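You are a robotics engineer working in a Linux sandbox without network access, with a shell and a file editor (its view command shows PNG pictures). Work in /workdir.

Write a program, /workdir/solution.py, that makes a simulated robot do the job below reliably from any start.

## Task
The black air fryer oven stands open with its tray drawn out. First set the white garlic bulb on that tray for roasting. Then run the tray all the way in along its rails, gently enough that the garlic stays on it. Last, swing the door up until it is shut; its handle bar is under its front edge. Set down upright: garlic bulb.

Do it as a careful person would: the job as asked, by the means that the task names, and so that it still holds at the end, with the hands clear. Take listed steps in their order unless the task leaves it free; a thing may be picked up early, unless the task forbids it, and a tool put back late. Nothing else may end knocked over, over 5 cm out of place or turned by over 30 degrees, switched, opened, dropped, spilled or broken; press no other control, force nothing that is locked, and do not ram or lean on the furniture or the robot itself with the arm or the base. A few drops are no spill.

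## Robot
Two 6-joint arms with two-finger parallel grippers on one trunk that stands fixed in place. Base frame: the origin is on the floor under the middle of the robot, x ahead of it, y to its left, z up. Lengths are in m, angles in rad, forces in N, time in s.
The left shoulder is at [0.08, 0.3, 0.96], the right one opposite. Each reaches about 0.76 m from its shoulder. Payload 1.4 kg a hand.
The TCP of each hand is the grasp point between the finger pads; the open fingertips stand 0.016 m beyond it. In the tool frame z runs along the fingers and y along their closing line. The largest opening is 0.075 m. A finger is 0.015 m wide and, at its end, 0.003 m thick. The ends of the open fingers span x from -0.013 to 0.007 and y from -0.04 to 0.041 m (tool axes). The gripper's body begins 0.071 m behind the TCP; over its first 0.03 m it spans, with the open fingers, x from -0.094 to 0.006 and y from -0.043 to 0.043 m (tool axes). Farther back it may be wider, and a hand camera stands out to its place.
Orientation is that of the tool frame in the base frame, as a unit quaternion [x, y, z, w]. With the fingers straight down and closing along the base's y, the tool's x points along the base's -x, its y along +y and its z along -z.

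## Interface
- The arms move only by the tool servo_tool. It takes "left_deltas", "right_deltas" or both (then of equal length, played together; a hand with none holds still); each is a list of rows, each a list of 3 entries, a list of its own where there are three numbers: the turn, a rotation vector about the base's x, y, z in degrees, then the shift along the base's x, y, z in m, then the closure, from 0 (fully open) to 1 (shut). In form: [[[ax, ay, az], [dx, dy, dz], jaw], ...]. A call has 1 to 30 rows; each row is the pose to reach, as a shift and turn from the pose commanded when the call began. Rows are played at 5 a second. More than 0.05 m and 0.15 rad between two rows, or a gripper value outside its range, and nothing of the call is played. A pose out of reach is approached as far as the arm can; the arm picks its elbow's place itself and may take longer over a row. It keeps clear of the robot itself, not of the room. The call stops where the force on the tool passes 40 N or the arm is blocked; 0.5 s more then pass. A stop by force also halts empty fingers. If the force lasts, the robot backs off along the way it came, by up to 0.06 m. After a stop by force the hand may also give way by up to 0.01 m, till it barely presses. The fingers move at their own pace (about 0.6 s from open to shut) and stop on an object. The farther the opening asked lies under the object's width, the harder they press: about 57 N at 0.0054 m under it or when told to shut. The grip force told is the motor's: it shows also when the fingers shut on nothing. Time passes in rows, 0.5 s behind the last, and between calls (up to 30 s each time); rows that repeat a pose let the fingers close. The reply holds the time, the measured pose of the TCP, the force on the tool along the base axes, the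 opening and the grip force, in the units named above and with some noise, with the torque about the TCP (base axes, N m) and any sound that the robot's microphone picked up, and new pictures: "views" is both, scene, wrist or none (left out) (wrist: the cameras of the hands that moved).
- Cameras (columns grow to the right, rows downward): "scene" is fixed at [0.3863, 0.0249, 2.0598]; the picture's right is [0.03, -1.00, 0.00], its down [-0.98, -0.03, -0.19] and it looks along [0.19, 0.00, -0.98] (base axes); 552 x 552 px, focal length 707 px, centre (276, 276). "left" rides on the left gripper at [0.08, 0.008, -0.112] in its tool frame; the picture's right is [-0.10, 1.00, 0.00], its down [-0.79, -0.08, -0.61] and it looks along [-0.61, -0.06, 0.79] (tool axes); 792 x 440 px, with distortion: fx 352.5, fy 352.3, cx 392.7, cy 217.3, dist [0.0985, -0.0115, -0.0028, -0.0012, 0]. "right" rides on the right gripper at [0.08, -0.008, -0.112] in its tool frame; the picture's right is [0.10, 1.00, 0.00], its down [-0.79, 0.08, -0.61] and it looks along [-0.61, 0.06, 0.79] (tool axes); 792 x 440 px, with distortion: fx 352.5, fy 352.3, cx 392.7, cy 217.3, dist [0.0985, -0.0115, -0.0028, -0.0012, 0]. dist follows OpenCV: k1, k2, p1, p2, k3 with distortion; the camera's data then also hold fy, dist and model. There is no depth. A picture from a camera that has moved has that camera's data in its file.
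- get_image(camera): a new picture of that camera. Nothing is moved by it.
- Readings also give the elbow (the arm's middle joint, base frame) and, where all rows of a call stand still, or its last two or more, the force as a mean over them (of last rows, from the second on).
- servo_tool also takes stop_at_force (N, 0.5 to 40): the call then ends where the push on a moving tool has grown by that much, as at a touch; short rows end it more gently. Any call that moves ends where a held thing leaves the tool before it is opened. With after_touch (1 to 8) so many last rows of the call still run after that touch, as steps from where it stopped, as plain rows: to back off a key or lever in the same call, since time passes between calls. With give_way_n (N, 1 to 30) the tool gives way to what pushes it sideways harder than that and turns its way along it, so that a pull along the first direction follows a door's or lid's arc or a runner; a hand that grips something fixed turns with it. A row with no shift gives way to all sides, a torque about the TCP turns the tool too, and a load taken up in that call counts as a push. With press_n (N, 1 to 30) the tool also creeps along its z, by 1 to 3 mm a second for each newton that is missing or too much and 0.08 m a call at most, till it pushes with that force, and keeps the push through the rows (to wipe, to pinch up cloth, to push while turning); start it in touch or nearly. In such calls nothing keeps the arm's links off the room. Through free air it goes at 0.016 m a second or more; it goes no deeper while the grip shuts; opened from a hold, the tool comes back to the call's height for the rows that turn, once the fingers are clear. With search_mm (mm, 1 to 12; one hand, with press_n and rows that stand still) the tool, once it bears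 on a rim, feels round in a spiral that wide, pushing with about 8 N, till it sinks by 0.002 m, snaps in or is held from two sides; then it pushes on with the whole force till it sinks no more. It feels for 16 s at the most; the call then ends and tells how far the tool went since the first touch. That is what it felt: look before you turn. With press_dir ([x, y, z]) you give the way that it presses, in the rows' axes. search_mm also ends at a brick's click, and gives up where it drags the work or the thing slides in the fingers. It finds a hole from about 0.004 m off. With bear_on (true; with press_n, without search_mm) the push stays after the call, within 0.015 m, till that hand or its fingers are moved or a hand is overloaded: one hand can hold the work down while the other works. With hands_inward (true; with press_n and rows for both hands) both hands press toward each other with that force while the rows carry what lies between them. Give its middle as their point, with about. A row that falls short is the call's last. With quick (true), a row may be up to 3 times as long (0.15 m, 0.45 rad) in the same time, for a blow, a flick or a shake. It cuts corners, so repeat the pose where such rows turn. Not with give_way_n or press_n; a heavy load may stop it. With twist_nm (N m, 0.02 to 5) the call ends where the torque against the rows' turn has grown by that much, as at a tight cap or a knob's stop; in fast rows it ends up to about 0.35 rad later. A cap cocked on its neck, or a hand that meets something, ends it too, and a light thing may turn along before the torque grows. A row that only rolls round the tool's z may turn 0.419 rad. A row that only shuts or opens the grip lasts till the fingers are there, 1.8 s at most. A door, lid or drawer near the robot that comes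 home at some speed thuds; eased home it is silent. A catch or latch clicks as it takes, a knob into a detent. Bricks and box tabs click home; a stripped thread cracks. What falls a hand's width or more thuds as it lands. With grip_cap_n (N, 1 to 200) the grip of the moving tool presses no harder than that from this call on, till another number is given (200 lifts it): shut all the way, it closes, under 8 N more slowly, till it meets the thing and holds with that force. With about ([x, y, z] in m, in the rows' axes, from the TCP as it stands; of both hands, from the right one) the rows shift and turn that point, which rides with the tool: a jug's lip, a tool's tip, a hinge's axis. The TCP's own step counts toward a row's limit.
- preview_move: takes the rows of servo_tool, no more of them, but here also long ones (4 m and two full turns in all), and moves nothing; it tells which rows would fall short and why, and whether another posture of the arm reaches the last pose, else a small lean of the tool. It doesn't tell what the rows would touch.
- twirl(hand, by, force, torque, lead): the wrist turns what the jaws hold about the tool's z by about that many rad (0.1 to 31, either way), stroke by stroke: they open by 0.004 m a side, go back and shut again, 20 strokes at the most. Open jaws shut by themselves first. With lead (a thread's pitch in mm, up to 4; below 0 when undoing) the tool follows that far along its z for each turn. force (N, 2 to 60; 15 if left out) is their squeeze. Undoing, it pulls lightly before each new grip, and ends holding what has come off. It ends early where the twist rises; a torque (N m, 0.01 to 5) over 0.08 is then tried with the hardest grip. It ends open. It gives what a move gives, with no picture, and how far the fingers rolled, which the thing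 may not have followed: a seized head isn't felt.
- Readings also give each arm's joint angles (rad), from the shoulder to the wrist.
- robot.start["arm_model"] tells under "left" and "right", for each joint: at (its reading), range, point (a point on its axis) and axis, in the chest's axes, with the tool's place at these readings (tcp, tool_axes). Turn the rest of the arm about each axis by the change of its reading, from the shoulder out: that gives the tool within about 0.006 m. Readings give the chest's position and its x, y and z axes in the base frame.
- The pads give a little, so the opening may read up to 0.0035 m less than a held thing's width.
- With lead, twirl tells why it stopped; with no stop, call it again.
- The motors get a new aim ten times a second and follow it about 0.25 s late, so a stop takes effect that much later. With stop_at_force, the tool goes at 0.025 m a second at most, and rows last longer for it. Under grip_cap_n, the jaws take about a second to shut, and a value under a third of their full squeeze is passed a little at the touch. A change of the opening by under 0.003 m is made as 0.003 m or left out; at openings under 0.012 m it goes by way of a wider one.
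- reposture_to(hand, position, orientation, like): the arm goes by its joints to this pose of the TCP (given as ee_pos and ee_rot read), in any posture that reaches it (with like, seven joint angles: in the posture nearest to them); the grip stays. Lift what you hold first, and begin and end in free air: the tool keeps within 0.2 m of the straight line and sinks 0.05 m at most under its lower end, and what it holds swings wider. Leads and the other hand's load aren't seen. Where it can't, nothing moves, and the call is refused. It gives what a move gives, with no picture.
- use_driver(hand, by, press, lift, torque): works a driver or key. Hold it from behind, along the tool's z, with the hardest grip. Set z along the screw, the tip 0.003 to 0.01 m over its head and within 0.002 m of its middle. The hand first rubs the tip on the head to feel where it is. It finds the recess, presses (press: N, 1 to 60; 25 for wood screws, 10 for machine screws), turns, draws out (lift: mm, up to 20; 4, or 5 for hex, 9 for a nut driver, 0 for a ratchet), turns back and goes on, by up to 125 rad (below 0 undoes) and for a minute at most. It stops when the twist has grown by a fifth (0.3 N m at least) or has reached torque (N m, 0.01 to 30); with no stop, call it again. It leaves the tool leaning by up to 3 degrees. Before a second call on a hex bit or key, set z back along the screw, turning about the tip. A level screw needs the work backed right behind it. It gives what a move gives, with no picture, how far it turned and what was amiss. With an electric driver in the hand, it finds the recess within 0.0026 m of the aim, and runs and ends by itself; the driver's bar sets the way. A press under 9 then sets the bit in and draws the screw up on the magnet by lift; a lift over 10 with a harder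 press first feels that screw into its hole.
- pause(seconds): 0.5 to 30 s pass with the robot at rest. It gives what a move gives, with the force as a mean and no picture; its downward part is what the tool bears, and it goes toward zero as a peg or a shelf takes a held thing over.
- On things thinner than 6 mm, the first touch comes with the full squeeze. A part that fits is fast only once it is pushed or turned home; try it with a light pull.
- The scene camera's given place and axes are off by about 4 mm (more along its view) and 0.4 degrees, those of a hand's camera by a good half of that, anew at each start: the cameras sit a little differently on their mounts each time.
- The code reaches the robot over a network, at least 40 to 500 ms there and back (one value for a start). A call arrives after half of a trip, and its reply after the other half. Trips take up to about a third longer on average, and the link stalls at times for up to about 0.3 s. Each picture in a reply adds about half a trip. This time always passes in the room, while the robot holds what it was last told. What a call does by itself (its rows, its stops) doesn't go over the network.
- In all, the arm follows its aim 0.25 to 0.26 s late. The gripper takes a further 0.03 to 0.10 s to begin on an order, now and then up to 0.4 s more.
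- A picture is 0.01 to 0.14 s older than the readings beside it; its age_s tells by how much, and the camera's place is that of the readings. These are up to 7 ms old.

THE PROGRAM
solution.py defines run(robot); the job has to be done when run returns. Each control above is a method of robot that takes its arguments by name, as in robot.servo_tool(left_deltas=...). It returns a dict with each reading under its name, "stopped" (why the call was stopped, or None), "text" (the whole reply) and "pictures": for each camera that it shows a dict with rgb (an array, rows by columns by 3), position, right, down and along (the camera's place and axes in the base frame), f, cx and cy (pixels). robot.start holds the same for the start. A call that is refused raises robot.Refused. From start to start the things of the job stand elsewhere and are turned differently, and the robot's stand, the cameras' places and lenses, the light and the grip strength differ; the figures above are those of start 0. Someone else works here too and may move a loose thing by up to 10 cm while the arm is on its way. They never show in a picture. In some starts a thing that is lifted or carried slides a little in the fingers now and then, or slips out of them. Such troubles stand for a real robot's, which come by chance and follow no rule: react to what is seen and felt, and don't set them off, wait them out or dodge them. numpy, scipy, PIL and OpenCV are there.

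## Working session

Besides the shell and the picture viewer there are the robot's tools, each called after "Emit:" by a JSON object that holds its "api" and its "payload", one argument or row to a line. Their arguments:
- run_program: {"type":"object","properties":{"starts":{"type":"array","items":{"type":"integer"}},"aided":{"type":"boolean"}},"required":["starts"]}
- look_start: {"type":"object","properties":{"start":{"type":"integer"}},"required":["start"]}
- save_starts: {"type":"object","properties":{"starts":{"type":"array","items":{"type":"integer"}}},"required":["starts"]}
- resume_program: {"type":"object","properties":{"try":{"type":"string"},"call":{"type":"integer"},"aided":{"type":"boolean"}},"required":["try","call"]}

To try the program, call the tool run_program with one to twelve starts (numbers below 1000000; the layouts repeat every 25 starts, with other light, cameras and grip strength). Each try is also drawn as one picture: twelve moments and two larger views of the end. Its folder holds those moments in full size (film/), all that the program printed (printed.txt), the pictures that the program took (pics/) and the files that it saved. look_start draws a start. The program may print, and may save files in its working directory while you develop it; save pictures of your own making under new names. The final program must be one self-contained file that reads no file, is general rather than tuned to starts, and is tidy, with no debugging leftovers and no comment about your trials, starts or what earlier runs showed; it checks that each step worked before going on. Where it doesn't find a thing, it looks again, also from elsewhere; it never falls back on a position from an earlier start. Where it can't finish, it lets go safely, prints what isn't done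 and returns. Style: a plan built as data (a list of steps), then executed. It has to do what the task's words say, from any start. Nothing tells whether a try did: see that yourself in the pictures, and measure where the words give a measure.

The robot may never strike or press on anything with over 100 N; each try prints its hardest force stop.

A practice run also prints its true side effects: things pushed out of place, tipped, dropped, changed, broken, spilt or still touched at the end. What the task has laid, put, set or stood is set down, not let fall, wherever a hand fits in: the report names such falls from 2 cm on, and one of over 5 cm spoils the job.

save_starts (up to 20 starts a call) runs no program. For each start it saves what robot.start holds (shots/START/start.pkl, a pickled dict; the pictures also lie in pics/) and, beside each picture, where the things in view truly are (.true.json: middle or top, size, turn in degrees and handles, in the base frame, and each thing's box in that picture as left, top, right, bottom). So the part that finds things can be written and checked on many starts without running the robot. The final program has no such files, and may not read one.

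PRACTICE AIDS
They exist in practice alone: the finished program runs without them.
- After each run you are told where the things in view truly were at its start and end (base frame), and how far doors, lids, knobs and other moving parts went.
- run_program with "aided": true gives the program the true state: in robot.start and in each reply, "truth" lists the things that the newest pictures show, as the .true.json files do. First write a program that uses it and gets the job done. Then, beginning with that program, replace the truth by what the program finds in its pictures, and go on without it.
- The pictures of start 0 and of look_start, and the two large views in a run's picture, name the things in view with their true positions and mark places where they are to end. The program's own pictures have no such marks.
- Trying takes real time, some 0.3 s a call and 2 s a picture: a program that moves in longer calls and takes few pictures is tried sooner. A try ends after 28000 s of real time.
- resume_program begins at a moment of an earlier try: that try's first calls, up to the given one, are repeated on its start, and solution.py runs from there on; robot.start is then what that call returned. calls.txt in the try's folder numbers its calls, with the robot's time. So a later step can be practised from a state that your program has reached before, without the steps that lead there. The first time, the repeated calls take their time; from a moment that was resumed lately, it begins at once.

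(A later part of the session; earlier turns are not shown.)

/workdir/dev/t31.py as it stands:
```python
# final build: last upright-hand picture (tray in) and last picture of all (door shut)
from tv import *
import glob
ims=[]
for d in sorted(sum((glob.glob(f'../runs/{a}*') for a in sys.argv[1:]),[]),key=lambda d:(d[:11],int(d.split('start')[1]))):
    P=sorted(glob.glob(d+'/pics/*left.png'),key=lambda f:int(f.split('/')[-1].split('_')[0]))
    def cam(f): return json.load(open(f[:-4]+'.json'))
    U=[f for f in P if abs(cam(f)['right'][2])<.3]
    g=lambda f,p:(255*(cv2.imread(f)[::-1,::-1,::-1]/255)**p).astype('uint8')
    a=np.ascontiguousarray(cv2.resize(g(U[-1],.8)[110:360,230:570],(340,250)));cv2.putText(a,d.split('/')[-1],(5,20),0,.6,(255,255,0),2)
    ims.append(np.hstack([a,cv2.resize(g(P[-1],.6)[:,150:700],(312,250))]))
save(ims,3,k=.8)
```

View /workdir/pics/z.png

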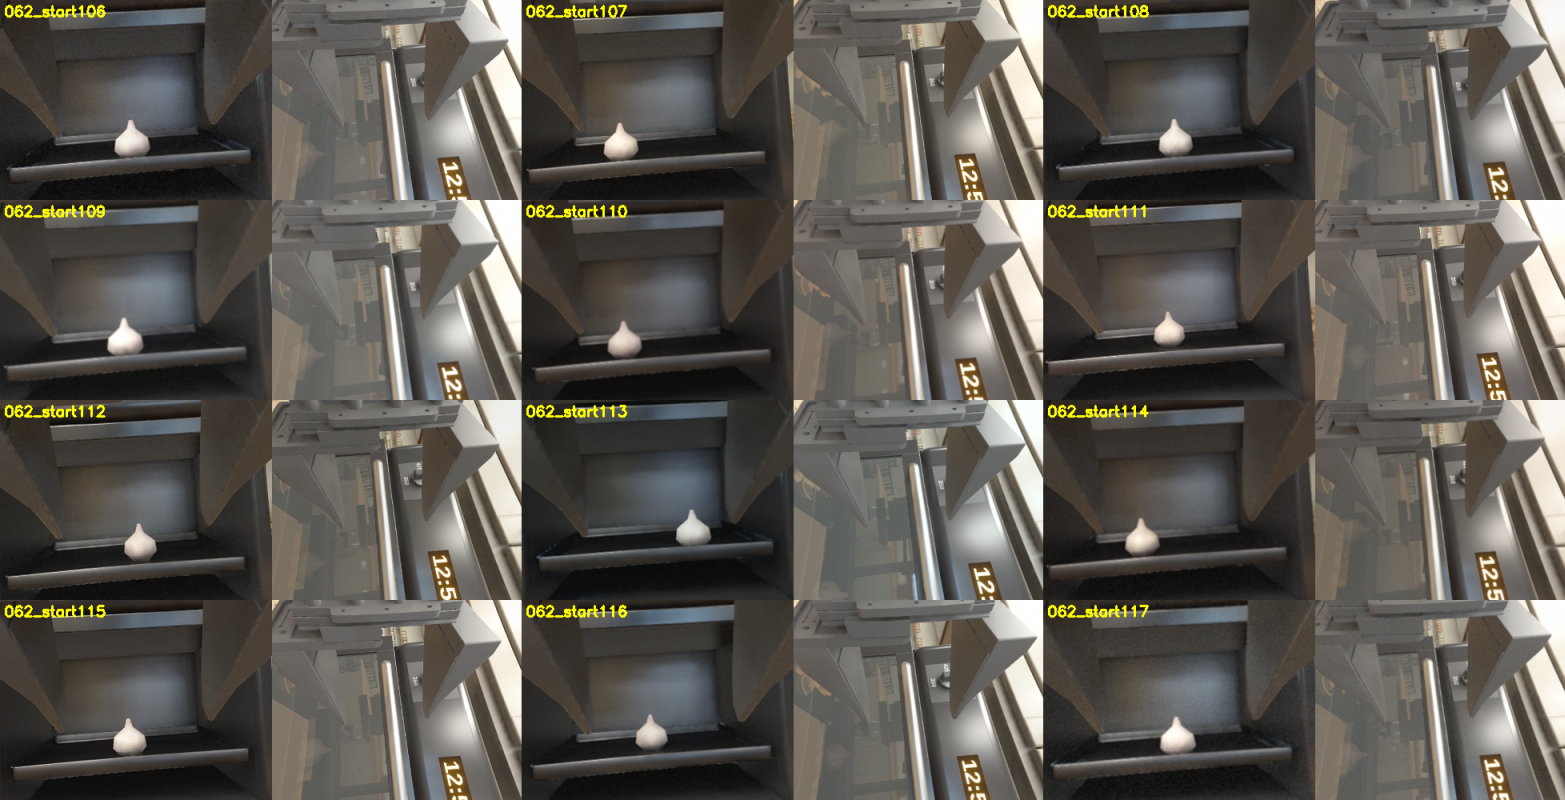

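Emit:
{"api": "run_program", "payload": {
  "starts": [118,119,120,121,122,123,124,125,126,127,128,129]
}}

```text
start 118: the program ran to its end; ended at 245 s after 130 calls; force stops 0; side effects: none; picture: runs/063_start118/film.png
truly, at the start (base frame, m): garlic bulb middle [0.705, -0.26, 0.943], turned -83.0 degrees; air fryer oven tray top [0.745, 0.17, 0.993], turned -90.0 degrees; air fryer oven tray middle [0.745, 0.17, 0.993], slid to 0.17 (shut 0.0, open 0.17); air fryer oven door middle [0.642, 0.17, 0.948], turned to 81.8 degrees (shut 0.0, open 88.0); hulled strawberry middle [0.625, -0.349, 0.932], turned -180.0 degrees; fruit tartlet middle [0.53, 0.4, 0.933]; snack tray middle [0.585, 0.43, 0.925], turned -176.0 degrees; fruit tartlet middle [0.6, 0.43, 0.933]; fruit tartlet middle [0.63, 0.351, 0.932]; can drawer middle [0.744, -0.11, 0.746], slid to 0.0 (shut 0.0, open 0.432)
truly, at the end (base frame, m): air fryer oven door middle [0.769, 0.17, 1.066], turned to 0.0 degrees (shut 0.0, open 88.0); fruit tartlet middle [0.53, 0.4, 0.933]; hulled strawberry middle [0.625, -0.349, 0.932], turned -180.0 degrees; snack tray middle [0.585, 0.43, 0.925], turned -176.0 degrees; fruit tartlet middle [0.63, 0.35, 0.933]; fruit tartlet middle [0.6, 0.43, 0.933]
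truly, parts that move: air fryer oven tray slides from 0 (shut) to 170 (open) mm: 170 at the start, -0 to 170 on the way, 0 at the end; air fryer oven door turns from 0 (shut) to 88 (open) degrees: 81.8 at the start, -0 to 81.9 on the way, 0 at the end; can drawer slides from 0 (shut) to 432 (open) mm: 0 at the start, 0 to 0 on the way, 0 at the end; air fryer oven dial turns from 0 (shut) to 270 (open) degrees: 0 at the start, 0 to 0 on the way, 0 at the end; utensil top drawer slides from 0 (shut) to 432 (open) mm: 0 at the start, 0 to 0 on the way, 0 at the end
Trying to set the garlic upright on the tray: the garlic is not where it was.
Done.

start 119: the program ran to its end; ended at 300 s after 147 calls; force stops 0; side effects: none; picture: runs/063_start119/film.png
truly, at the start (base frame, m): garlic bulb middle [0.745, -0.131, 0.943], turned -63.0 degrees; air fryer oven tray top [0.745, 0.17, 0.993], turned -90.0 degrees; air fryer oven tray middle [0.745, 0.17, 0.993], slid to 0.17 (shut 0.0, open 0.17); air fryer oven door middle [0.642, 0.17, 0.948], turned to 81.8 degrees (shut 0.0, open 88.0); fruit tartlet middle [0.53, 0.4, 0.933]; hulled strawberry middle [0.625, -0.198, 0.932], turned -180.0 degrees; snack tray middle [0.585, 0.43, 0.925], turned -176.0 degrees; fruit tartlet middle [0.55, 0.5, 0.933]; fruit tartlet middle [0.6, 0.43, 0.933]; fruit tartlet middle [0.63, 0.351, 0.932]; fruit tartlet middle [0.63, 0.51, 0.933]; can drawer middle [0.744, -0.11, 0.746], slid to 0.0 (shut 0.0, open 0.432)
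truly, at the end (base frame, m): air fryer oven door middle [0.769, 0.17, 1.066], turned to 0.0 degrees (shut 0.0, open 88.0); fruit tartlet middle [0.53, 0.4, 0.933]; hulled strawberry middle [0.625, -0.198, 0.932], turned -180.0 degrees; snack tray middle [0.585, 0.43, 0.925], turned -176.0 degrees; fruit tartlet middle [0.63, 0.35, 0.933]; fruit tartlet middle [0.6, 0.43, 0.933]; fruit tartlet middle [0.55, 0.5, 0.933]; fruit tartlet middle [0.63, 0.51, 0.933]
truly, parts that move: air fryer oven tray slides from 0 (shut) to 170 (open) mm: 170 at the start, -0 to 170 on the way, 0 at the end; air fryer oven door turns from 0 (shut) to 88 (open) degrees: 81.8 at the start, -0 to 81.9 on the way, 0 at the end; can drawer slides from 0 (shut) to 432 (open) mm: 0 at the start, 0 to 0 on the way, 0 at the end; air fryer oven dial turns from 0 (shut) to 270 (open) degrees: 0 at the start, 0 to 0 on the way, 0 at the end; utensil top drawer slides from 0 (shut) to 432 (open) mm: 0 at the start, 0 to 0 on the way, 0 at the end
Trying to set the garlic upright on the tray: the garlic slipped from the fingers.
Done.

start 120: the program ran to its end; ended at 201 s after 91 calls; force stops 0; side effects: none; picture: runs/063_start120/film.png
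truly, at the start (base frame, m): garlic bulb middle [0.535, -0.118, 0.943], turned -112.0 degrees; air fryer oven tray top [0.745, 0.17, 0.993], turned -90.0 degrees; air fryer oven tray middle [0.745, 0.17, 0.993], slid to 0.17 (shut 0.0, open 0.17); air fryer oven door middle [0.642, 0.17, 0.948], turned to 81.8 degrees (shut 0.0, open 88.0); fruit tartlet middle [0.53, 0.4, 0.933]; hulled strawberry middle [0.674, -0.28, 0.932], turned -180.0 degrees; snack tray middle [0.585, 0.43, 0.925], turned -176.0 degrees; fruit tartlet middle [0.55, 0.5, 0.933]; fruit tartlet middle [0.6, 0.43, 0.933]; fruit tartlet middle [0.63, 0.351, 0.932]; fruit tartlet middle [0.63, 0.51, 0.933]; can drawer middle [0.744, -0.11, 0.746], slid to 0.0 (shut 0.0, open 0.432)
truly, at the end (base frame, m): air fryer oven door middle [0.769, 0.17, 1.066], turned to 0.0 degrees (shut 0.0, open 88.0); fruit tartlet middle [0.53, 0.4, 0.933]; snack tray middle [0.585, 0.43, 0.925], turned -176.0 degrees; fruit tartlet middle [0.63, 0.35, 0.933]; fruit tartlet middle [0.6, 0.43, 0.933]; fruit tartlet middle [0.55, 0.5, 0.933]; hulled strawberry middle [0.674, -0.28, 0.932], turned -180.0 degrees; fruit tartlet middle [0.63, 0.51, 0.933]
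truly, parts that move: air fryer oven tray slides from 0 (shut) to 170 (open) mm: 170 at the start, -0 to 170 on the way, 0 at the end; air fryer oven door turns from 0 (shut) to 88 (open) degrees: 81.8 at the start, -0 to 81.9 on the way, 0 at the end; can drawer slides from 0 (shut) to 432 (open) mm: 0 at the start, 0 to 0 on the way, 0 at the end; air fryer oven dial turns from 0 (shut) to 270 (open) degrees: 0 at the start, 0 to 0 on the way, 0 at the end; utensil top drawer slides from 0 (shut) to 432 (open) mm: 0 at the start, 0 to 0 on the way, 0 at the end
Done.

start 121: the program ran to its end; ended at 224 s after 124 calls; force stops 0; side effects: none; picture: runs/063_start121/film.png
truly, at the start (base frame, m): garlic bulb middle [0.564, -0.195, 0.943], turned -170.0 degrees; air fryer oven tray top [0.745, 0.07, 0.993], turned -90.0 degrees; air fryer oven tray middle [0.745, 0.07, 0.993], slid to 0.17 (shut 0.0, open 0.17); air fryer oven door middle [0.642, 0.07, 0.948], turned to 81.8 degrees (shut 0.0, open 88.0); fruit tartlet middle [0.53, 0.3, 0.933]; fruit tartlet middle [0.55, 0.4, 0.933]; hulled strawberry middle [0.625, -0.44, 0.932], turned -180.0 degrees; snack tray middle [0.585, 0.33, 0.925], turned -176.0 degrees; fruit tartlet middle [0.6, 0.33, 0.933]; fruit tartlet middle [0.63, 0.251, 0.932]; fruit tartlet middle [0.63, 0.41, 0.933]; can drawer middle [0.744, -0.21, 0.746], slid to 0.0 (shut 0.0, open 0.432)
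truly, at the end (base frame, m): air fryer oven door middle [0.769, 0.07, 1.066], turned to 0.0 degrees (shut 0.0, open 88.0); fruit tartlet middle [0.53, 0.3, 0.933]; fruit tartlet middle [0.55, 0.4, 0.933]; snack tray middle [0.585, 0.33, 0.925], turned -176.0 degrees; fruit tartlet middle [0.6, 0.33, 0.933]; fruit tartlet middle [0.63, 0.25, 0.933]; fruit tartlet middle [0.63, 0.41, 0.933]; hulled strawberry middle [0.625, -0.44, 0.932], turned -180.0 degrees
truly, parts that move: air fryer oven tray slides from 0 (shut) to 170 (open) mm: 170 at the start, -0 to 170 on the way, 0 at the end; air fryer oven door turns from 0 (shut) to 88 (open) degrees: 81.8 at the start, 0 to 81.9 on the way, 0 at the end; can drawer slides from 0 (shut) to 432 (open) mm: 0 at the start, 0 to 0 on the way, 0 at the end; air fryer oven dial turns from 0 (shut) to 270 (open) degrees: 0 at the start, 0 to 0 on the way, 0 at the end; utensil top drawer slides from 0 (shut) to 432 (open) mm: 0 at the start, 0 to 0 on the way, 0 at the end
Done.

start 122: the program ran to its end; ended at 349 s after 150 calls; force stops 0; side effects: none; picture: runs/063_start122/film.png
truly, at the start (base frame, m): garlic bulb middle [0.707, -0.277, 0.943], turned -102.0 degrees; air fryer oven tray top [0.745, 0.17, 0.993], turned -90.0 degrees; air fryer oven tray middle [0.745, 0.17, 0.993], slid to 0.17 (shut 0.0, open 0.17); air fryer oven door middle [0.642, 0.17, 0.948], turned to 81.8 degrees (shut 0.0, open 88.0); hulled strawberry middle [0.625, -0.315, 0.932], turned -180.0 degrees; fruit tartlet middle [0.53, 0.4, 0.933]; snack tray middle [0.585, 0.43, 0.925], turned -176.0 degrees; fruit tartlet middle [0.6, 0.43, 0.933]; fruit tartlet middle [0.63, 0.351, 0.932]; can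 drawer middle [0.744, -0.11, 0.746], slid to 0.0 (shut 0.0, open 0.432)
truly, at the end (base frame, m): air fryer oven door middle [0.769, 0.17, 1.066], turned to 0.0 degrees (shut 0.0, open 88.0); fruit tartlet middle [0.53, 0.4, 0.933]; hulled strawberry middle [0.625, -0.315, 0.932], turned -180.0 degrees; snack tray middle [0.585, 0.43, 0.925], turned -176.0 degrees; fruit tartlet middle [0.63, 0.35, 0.933]; fruit tartlet middle [0.6, 0.43, 0.933]
truly, parts that move: air fryer oven tray slides from 0 (shut) to 170 (open) mm: 170 at the start, -0 to 170 on the way, 0 at the end; air fryer oven door turns from 0 (shut) to 88 (open) degrees: 81.8 at the start, -0 to 81.9 on the way, 0 at the end; can drawer slides from 0 (shut) to 432 (open) mm: 0 at the start, 0 to 0 on the way, 0 at the end; air fryer oven dial turns from 0 (shut) to 270 (open) degrees: 0 at the start, 0 to 0 on the way, 0 at the end; utensil top drawer slides from 0 (shut) to 432 (open) mm: 0 at the start, 0 to 0 on the way, 0 at the end
Trying to set the garlic upright on the tray: the garlic is not where it was.
Done.

start 123: the program ran to its end; ended at 326 s after 164 calls; force stops 0; side effects: none; picture: runs/063_start123/film.png
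truly, at the start (base frame, m): garlic bulb middle [0.715, -0.194, 0.943], turned -52.0 degrees; air fryer oven tray top [0.745, 0.17, 0.993], turned -90.0 degrees; air fryer oven tray middle [0.745, 0.17, 0.993], slid to 0.17 (shut 0.0, open 0.17); air fryer oven door middle [0.642, 0.17, 0.948], turned to 81.8 degrees (shut 0.0, open 88.0); fruit tartlet middle [0.53, 0.4, 0.933]; snack tray middle [0.585, 0.43, 0.925], turned -176.0 degrees; hulled strawberry middle [0.703, -0.28, 0.932], turned 180.0 degrees; fruit tartlet middle [0.6, 0.43, 0.933]; fruit tartlet middle [0.63, 0.351, 0.932]; can drawer middle [0.744, -0.11, 0.746], slid to 0.0 (shut 0.0, open 0.432)
truly, at the end (base frame, m): air fryer oven door middle [0.769, 0.17, 1.066], turned to 0.0 degrees (shut 0.0, open 88.0); fruit tartlet middle [0.53, 0.4, 0.933]; snack tray middle [0.585, 0.43, 0.925], turned -176.0 degrees; fruit tartlet middle [0.63, 0.35, 0.933]; fruit tartlet middle [0.6, 0.43, 0.933]; hulled strawberry middle [0.703, -0.28, 0.932], turned 180.0 degrees
truly, parts that move: air fryer oven tray slides from 0 (shut) to 170 (open) mm: 170 at the start, -0 to 170 on the way, 0.3 at the end; air fryer oven door turns from 0 (shut) to 88 (open) degrees: 81.8 at the start, -0 to 81.9 on the way, 0 at the end; can drawer slides from 0 (shut) to 432 (open) mm: 0 at the start, 0 to 0 on the way, 0 at the end; air fryer oven dial turns from 0 (shut) to 270 (open) degrees: 0 at the start, 0 to 0 on the way, 0 at the end; utensil top drawer slides from 0 (shut) to 432 (open) mm: 0 at the start, 0 to 0 on the way, 0 at the end
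Trying to set the garlic upright on the tray: the garlic is not where it was.
Done.

start 124: the program ran to its end; ended at 249 s after 124 calls; force stops 0; side effects: none; picture: runs/063_start124/film.png
truly, at the start (base frame, m): garlic bulb middle [0.652, -0.199, 0.943], turned 157.0 degrees; air fryer oven tray top [0.745, 0.12, 0.993], turned -90.0 degrees; air fryer oven tray middle [0.745, 0.12, 0.993], slid to 0.17 (shut 0.0, open 0.17); air fryer oven door middle [0.642, 0.12, 0.948], turned to 81.8 degrees (shut 0.0, open 88.0); hulled strawberry middle [0.575, -0.33, 0.932], turned -180.0 degrees; fruit tartlet middle [0.53, 0.35, 0.933]; fruit tartlet middle [0.55, 0.45, 0.933]; snack tray middle [0.585, 0.38, 0.925], turned -176.0 degrees; fruit tartlet middle [0.6, 0.38, 0.933]; fruit tartlet middle [0.63, 0.301, 0.932]; fruit tartlet middle [0.63, 0.46, 0.933]; can drawer middle [0.744, -0.16, 0.746], slid to 0.0 (shut 0.0, open 0.432)
truly, at the end (base frame, m): air fryer oven door middle [0.769, 0.12, 1.066], turned to 0.0 degrees (shut 0.0, open 88.0); fruit tartlet middle [0.53, 0.35, 0.933]; hulled strawberry middle [0.575, -0.33, 0.932], turned -180.0 degrees; snack tray middle [0.585, 0.38, 0.925], turned -176.0 degrees; fruit tartlet middle [0.55, 0.45, 0.933]; fruit tartlet middle [0.6, 0.38, 0.933]; fruit tartlet middle [0.63, 0.3, 0.933]; fruit tartlet middle [0.63, 0.46, 0.933]
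truly, parts that move: air fryer oven tray slides from 0 (shut) to 170 (open) mm: 170 at the start, -0 to 170 on the way, 0 at the end; air fryer oven door turns from 0 (shut) to 88 (open) degrees: 81.8 at the start, 0 to 81.9 on the way, 0 at the end; can drawer slides from 0 (shut) to 432 (open) mm: 0 at the start, 0 to 0 on the way, 0 at the end; air fryer oven dial turns from 0 (shut) to 270 (open) degrees: 0 at the start, 0 to 0 on the way, 0 at the end; utensil top drawer slides from 0 (shut) to 432 (open) mm: 0 at the start, 0 to 0 on the way, 0 at the end
Done.

start 125: the program ran to its end; ended at 252 s after 133 calls; force stops 0; side effects: none; picture: runs/063_start125/film.png
truly, at the start (base frame, m): garlic bulb middle [0.638, -0.131, 0.943], turned 160.0 degrees; air fryer oven tray top [0.745, 0.17, 0.993], turned -90.0 degrees; air fryer oven tray middle [0.745, 0.17, 0.993], slid to 0.17 (shut 0.0, open 0.17); air fryer oven door middle [0.642, 0.17, 0.948], turned to 81.8 degrees (shut 0.0, open 88.0); fruit tartlet middle [0.53, 0.4, 0.933]; hulled strawberry middle [0.625, -0.208, 0.932], turned -180.0 degrees; snack tray middle [0.585, 0.43, 0.925], turned -176.0 degrees; fruit tartlet middle [0.55, 0.5, 0.933]; fruit tartlet middle [0.6, 0.43, 0.933]; fruit tartlet middle [0.63, 0.351, 0.932]; fruit tartlet middle [0.63, 0.51, 0.933]; can drawer middle [0.744, -0.11, 0.746], slid to 0.0 (shut 0.0, open 0.432)
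truly, at the end (base frame, m): air fryer oven door middle [0.769, 0.17, 1.066], turned to 0.0 degrees (shut 0.0, open 88.0); fruit tartlet middle [0.53, 0.4, 0.933]; snack tray middle [0.585, 0.43, 0.925], turned -176.0 degrees; hulled strawberry middle [0.625, -0.208, 0.932], turned -180.0 degrees; fruit tartlet middle [0.63, 0.35, 0.933]; fruit tartlet middle [0.6, 0.43, 0.933]; fruit tartlet middle [0.55, 0.5, 0.933]; fruit tartlet middle [0.63, 0.51, 0.933]
truly, parts that move: air fryer oven tray slides from 0 (shut) to 170 (open) mm: 170 at the start, -0 to 170 on the way, 0 at the end; air fryer oven door turns from 0 (shut) to 88 (open) degrees: 81.8 at the start, -0 to 81.9 on the way, 0 at the end; can drawer slides from 0 (shut) to 432 (open) mm: 0 at the start, 0 to 0 on the way, 0 at the end; air fryer oven dial turns from 0 (shut) to 270 (open) degrees: 0 at the start, 0 to 0 on the way, 0 at the end; utensil top drawer slides from 0 (shut) to 432 (open) mm: 0 at the start, 0 to 0 on the way, 0 at the end
Trying to set the garlic upright on the tray: the garlic is not where it was.
Done.

start 126: the program ran to its end; ended at 265 s after 128 calls; force stops 0; side effects: none; picture: runs/063_start126/film.png
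truly, at the start (base frame, m): garlic bulb middle [0.649, -0.245, 0.943], turned 6.0 degrees; air fryer oven tray top [0.745, 0.17, 0.993], turned -90.0 degrees; air fryer oven tray middle [0.745, 0.17, 0.993], slid to 0.17 (shut 0.0, open 0.17); air fryer oven door middle [0.642, 0.17, 0.948], turned to 81.8 degrees (shut 0.0, open 88.0); hulled strawberry middle [0.552, -0.28, 0.932], turned -180.0 degrees; fruit tartlet middle [0.53, 0.4, 0.933]; snack tray middle [0.585, 0.43, 0.925], turned -176.0 degrees; fruit tartlet middle [0.55, 0.5, 0.933]; fruit tartlet middle [0.6, 0.43, 0.933]; fruit tartlet middle [0.63, 0.351, 0.932]; fruit tartlet middle [0.63, 0.51, 0.933]; can drawer middle [0.744, -0.11, 0.746], slid to 0.0 (shut 0.0, open 0.432)
truly, at the end (base frame, m): air fryer oven door middle [0.769, 0.17, 1.066], turned to 0.0 degrees (shut 0.0, open 88.0); fruit tartlet middle [0.53, 0.4, 0.933]; hulled strawberry middle [0.552, -0.28, 0.932], turned -180.0 degrees; snack tray middle [0.585, 0.43, 0.925], turned -176.0 degrees; fruit tartlet middle [0.63, 0.35, 0.933]; fruit tartlet middle [0.6, 0.43, 0.933]; fruit tartlet middle [0.55, 0.5, 0.933]; fruit tartlet middle [0.63, 0.51, 0.933]
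truly, parts that move: air fryer oven tray slides from 0 (shut) to 170 (open) mm: 170 at the start, -0 to 170 on the way, 0 at the end; air fryer oven door turns from 0 (shut) to 88 (open) degrees: 81.8 at the start, -0 to 81.9 on the way, 0 at the end; can drawer slides from 0 (shut) to 432 (open) mm: 0 at the start, 0 to 0 on the way, 0 at the end; air fryer oven dial turns from 0 (shut) to 270 (open) degrees: 0 at the start, 0 to 0 on the way, 0 at the end; utensil top drawer slides from 0 (shut) to 432 (open) mm: 0 at the start, 0 to 0 on the way, 0 at the end
Done.

start 127: the program ran to its end; ended at 281 s after 137 calls; force stops 0; side effects: none; picture: runs/063_start127/film.png
truly, at the start (base frame, m): garlic bulb middle [0.594, -0.178, 0.943], turned 79.0 degrees; air fryer oven tray top [0.745, 0.12, 0.993], turned -90.0 degrees; air fryer oven tray middle [0.745, 0.12, 0.993], slid to 0.17 (shut 0.0, open 0.17); air fryer oven door middle [0.642, 0.12, 0.948], turned to 81.8 degrees (shut 0.0, open 88.0); fruit tartlet middle [0.53, 0.35, 0.933]; fruit tartlet middle [0.55, 0.45, 0.933]; snack tray middle [0.585, 0.38, 0.925], turned -176.0 degrees; fruit tartlet middle [0.6, 0.38, 0.933]; fruit tartlet middle [0.63, 0.301, 0.932]; hulled strawberry middle [0.74, -0.33, 0.932], turned -180.0 degrees; fruit tartlet middle [0.63, 0.46, 0.933]; can drawer middle [0.744, -0.16, 0.746], slid to 0.0 (shut 0.0, open 0.432)
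truly, at the end (base frame, m): air fryer oven door middle [0.769, 0.12, 1.066], turned to 0.0 degrees (shut 0.0, open 88.0); fruit tartlet middle [0.53, 0.35, 0.933]; fruit tartlet middle [0.55, 0.45, 0.933]; snack tray middle [0.585, 0.38, 0.925], turned -176.0 degrees; fruit tartlet middle [0.6, 0.38, 0.933]; fruit tartlet middle [0.63, 0.3, 0.933]; fruit tartlet middle [0.63, 0.46, 0.933]; hulled strawberry middle [0.74, -0.33, 0.932], turned -180.0 degrees
truly, parts that move: air fryer oven tray slides from 0 (shut) to 170 (open) mm: 170 at the start, -0 to 170 on the way, 0 at the end; air fryer oven door turns from 0 (shut) to 88 (open) degrees: 81.8 at the start, -0 to 81.9 on the way, 0 at the end; can drawer slides from 0 (shut) to 432 (open) mm: 0 at the start, 0 to 0 on the way, 0 at the end; air fryer oven dial turns from 0 (shut) to 270 (open) degrees: 0 at the start, 0 to 0 on the way, 0 at the end; utensil top drawer slides from 0 (shut) to 432 (open) mm: 0 at the start, 0 to 0 on the way, 0 at the end
Trying to set the garlic upright on the tray: the garlic is not where it was.
Done.

start 128: the program ran to its end; ended at 231 s after 124 calls; force stops 0; side effects: none; picture: runs/063_start128/film.png
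truly, at the start (base frame, m): garlic bulb middle [0.654, -0.121, 0.943], turned -79.0 degrees; air fryer oven tray top [0.745, 0.12, 0.993], turned -90.0 degrees; air fryer oven tray middle [0.745, 0.12, 0.993], slid to 0.17 (shut 0.0, open 0.17); air fryer oven door middle [0.642, 0.12, 0.948], turned to 81.8 degrees (shut 0.0, open 88.0); fruit tartlet middle [0.53, 0.35, 0.933]; fruit tartlet middle [0.55, 0.45, 0.933]; snack tray middle [0.585, 0.38, 0.925], turned -176.0 degrees; fruit tartlet middle [0.6, 0.38, 0.933]; fruit tartlet middle [0.63, 0.301, 0.932]; hulled strawberry middle [0.728, -0.33, 0.932], turned -180.0 degrees; fruit tartlet middle [0.63, 0.46, 0.933]; can drawer middle [0.744, -0.16, 0.746], slid to 0.0 (shut 0.0, open 0.432)
truly, at the end (base frame, m): air fryer oven door middle [0.769, 0.12, 1.066], turned to 0.0 degrees (shut 0.0, open 88.0); fruit tartlet middle [0.53, 0.35, 0.933]; snack tray middle [0.585, 0.38, 0.925], turned -176.0 degrees; fruit tartlet middle [0.55, 0.45, 0.933]; fruit tartlet middle [0.6, 0.38, 0.933]; fruit tartlet middle [0.63, 0.3, 0.933]; fruit tartlet middle [0.63, 0.46, 0.933]; hulled strawberry middle [0.728, -0.33, 0.932], turned -180.0 degrees
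truly, parts that move: air fryer oven tray slides from 0 (shut) to 170 (open) mm: 170 at the start, -0 to 170 on the way, 0.1 at the end; air fryer oven door turns from 0 (shut) to 88 (open) degrees: 81.8 at the start, -0 to 81.9 on the way, 0 at the end; can drawer slides from 0 (shut) to 432 (open) mm: 0 at the start, 0 to 0 on the way, 0 at the end; air fryer oven dial turns from 0 (shut) to 270 (open) degrees: 0 at the start, 0 to 0 on the way, 0 at the end; utensil top drawer slides from 0 (shut) to 432 (open) mm: 0 at the start, 0 to 0 on the way, 0 at the end
Done.

start 129: the program ran to its end; ended at 178 s after 98 calls; force stops 0; side effects: none; picture: runs/063_start129/film.png
truly, at the start (base frame, m): garlic bulb middle [0.578, -0.167, 0.943], turned 118.0 degrees; air fryer oven tray top [0.745, 0.17, 0.993], turned -90.0 degrees; air fryer oven tray middle [0.745, 0.17, 0.993], slid to 0.17 (shut 0.0, open 0.17); air fryer oven door middle [0.642, 0.17, 0.948], turned to 81.8 degrees (shut 0.0, open 88.0); fruit tartlet middle [0.53, 0.4, 0.933]; snack tray middle [0.585, 0.43, 0.925], turned -176.0 degrees; hulled strawberry middle [0.708, -0.28, 0.932], turned -180.0 degrees; fruit tartlet middle [0.6, 0.43, 0.933]; fruit tartlet middle [0.63, 0.351, 0.932]; can drawer middle [0.744, -0.11, 0.746], slid to 0.0 (shut 0.0, open 0.432)
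truly, at the end (base frame, m): air fryer oven door middle [0.769, 0.17, 1.066], turned to 0.0 degrees (shut 0.0, open 88.0); fruit tartlet middle [0.53, 0.4, 0.933]; snack tray middle [0.585, 0.43, 0.925], turned -176.0 degrees; fruit tartlet middle [0.63, 0.35, 0.933]; fruit tartlet middle [0.6, 0.43, 0.933]; hulled strawberry middle [0.708, -0.28, 0.932], turned -180.0 degrees
truly, parts that move: air fryer oven tray slides from 0 (shut) to 170 (open) mm: 170 at the start, -0 to 170 on the way, 0 at the end; air fryer oven door turns from 0 (shut) to 88 (open) degrees: 81.8 at the start, -0 to 81.9 on the way, 0 at the end; can drawer slides from 0 (shut) to 432 (open) mm: 0 at the start, 0 to 0 on the way, 0 at the end; air fryer oven dial turns from 0 (shut) to 270 (open) degrees: 0 at the start, 0 to 0 on the way, 0 at the end; utensil top drawer slides from 0 (shut) to 432 (open) mm: 0 at the start, 0 to 0 on the way, 0 at the end
Done.
```

```bash
cd /workdir/dev; python3 t31.py 063; md5sum ../solution.py final_v2.py; cd ../runs; for k in "slipped" "not where it was"; do echo "$k: tries $(grep -l "$k" 056_*/printed.txt 062_*/printed.txt 063_*/printed.txt | wc -l), lines $(cat 056_*/printed.txt 062_*/printed.txt 063_*/printed.txt | grep -c "$k")"; done; cat 056_*/printed.txt 062_*/printed.txt 063_*/printed.txt | sort | uniq -c; grep -n "open(\|import os\|pickle\|truth\|#dbg" ../solution.py
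```

```text
678634bf06d984150c528e376faacf65  ../solution.py
678634bf06d984150c528e376faacf65  final_v2.py
slipped: tries 7, lines 13
not where it was: tries 14, lines 14
     36 Done.
     14 Trying to set the garlic upright on the tray: the garlic is not where it was.
     13 Trying to set the garlic upright on the tray: the garlic slipped from the fingers.
```

View /workdir/pics/z.png

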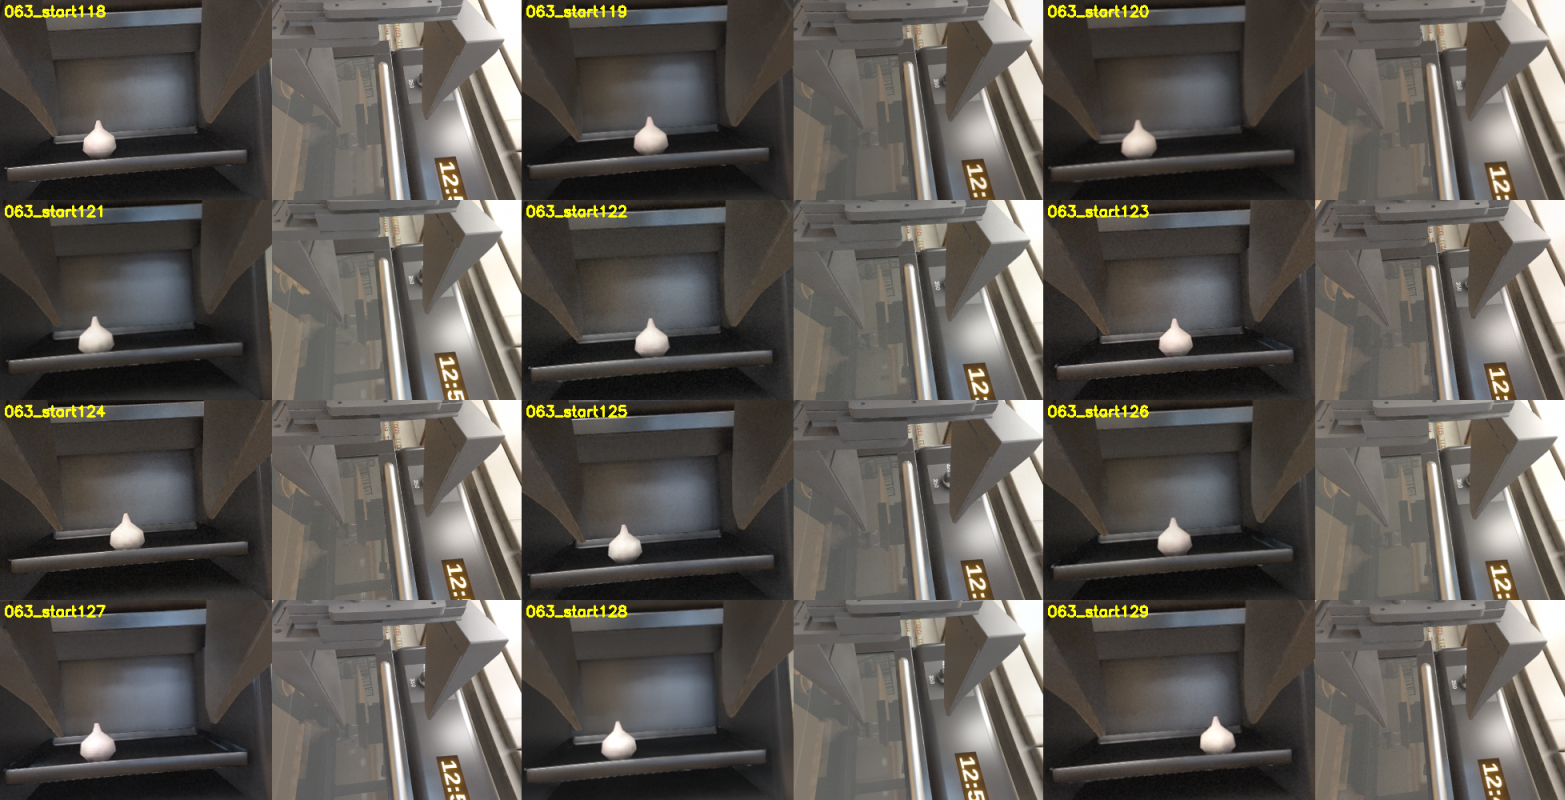

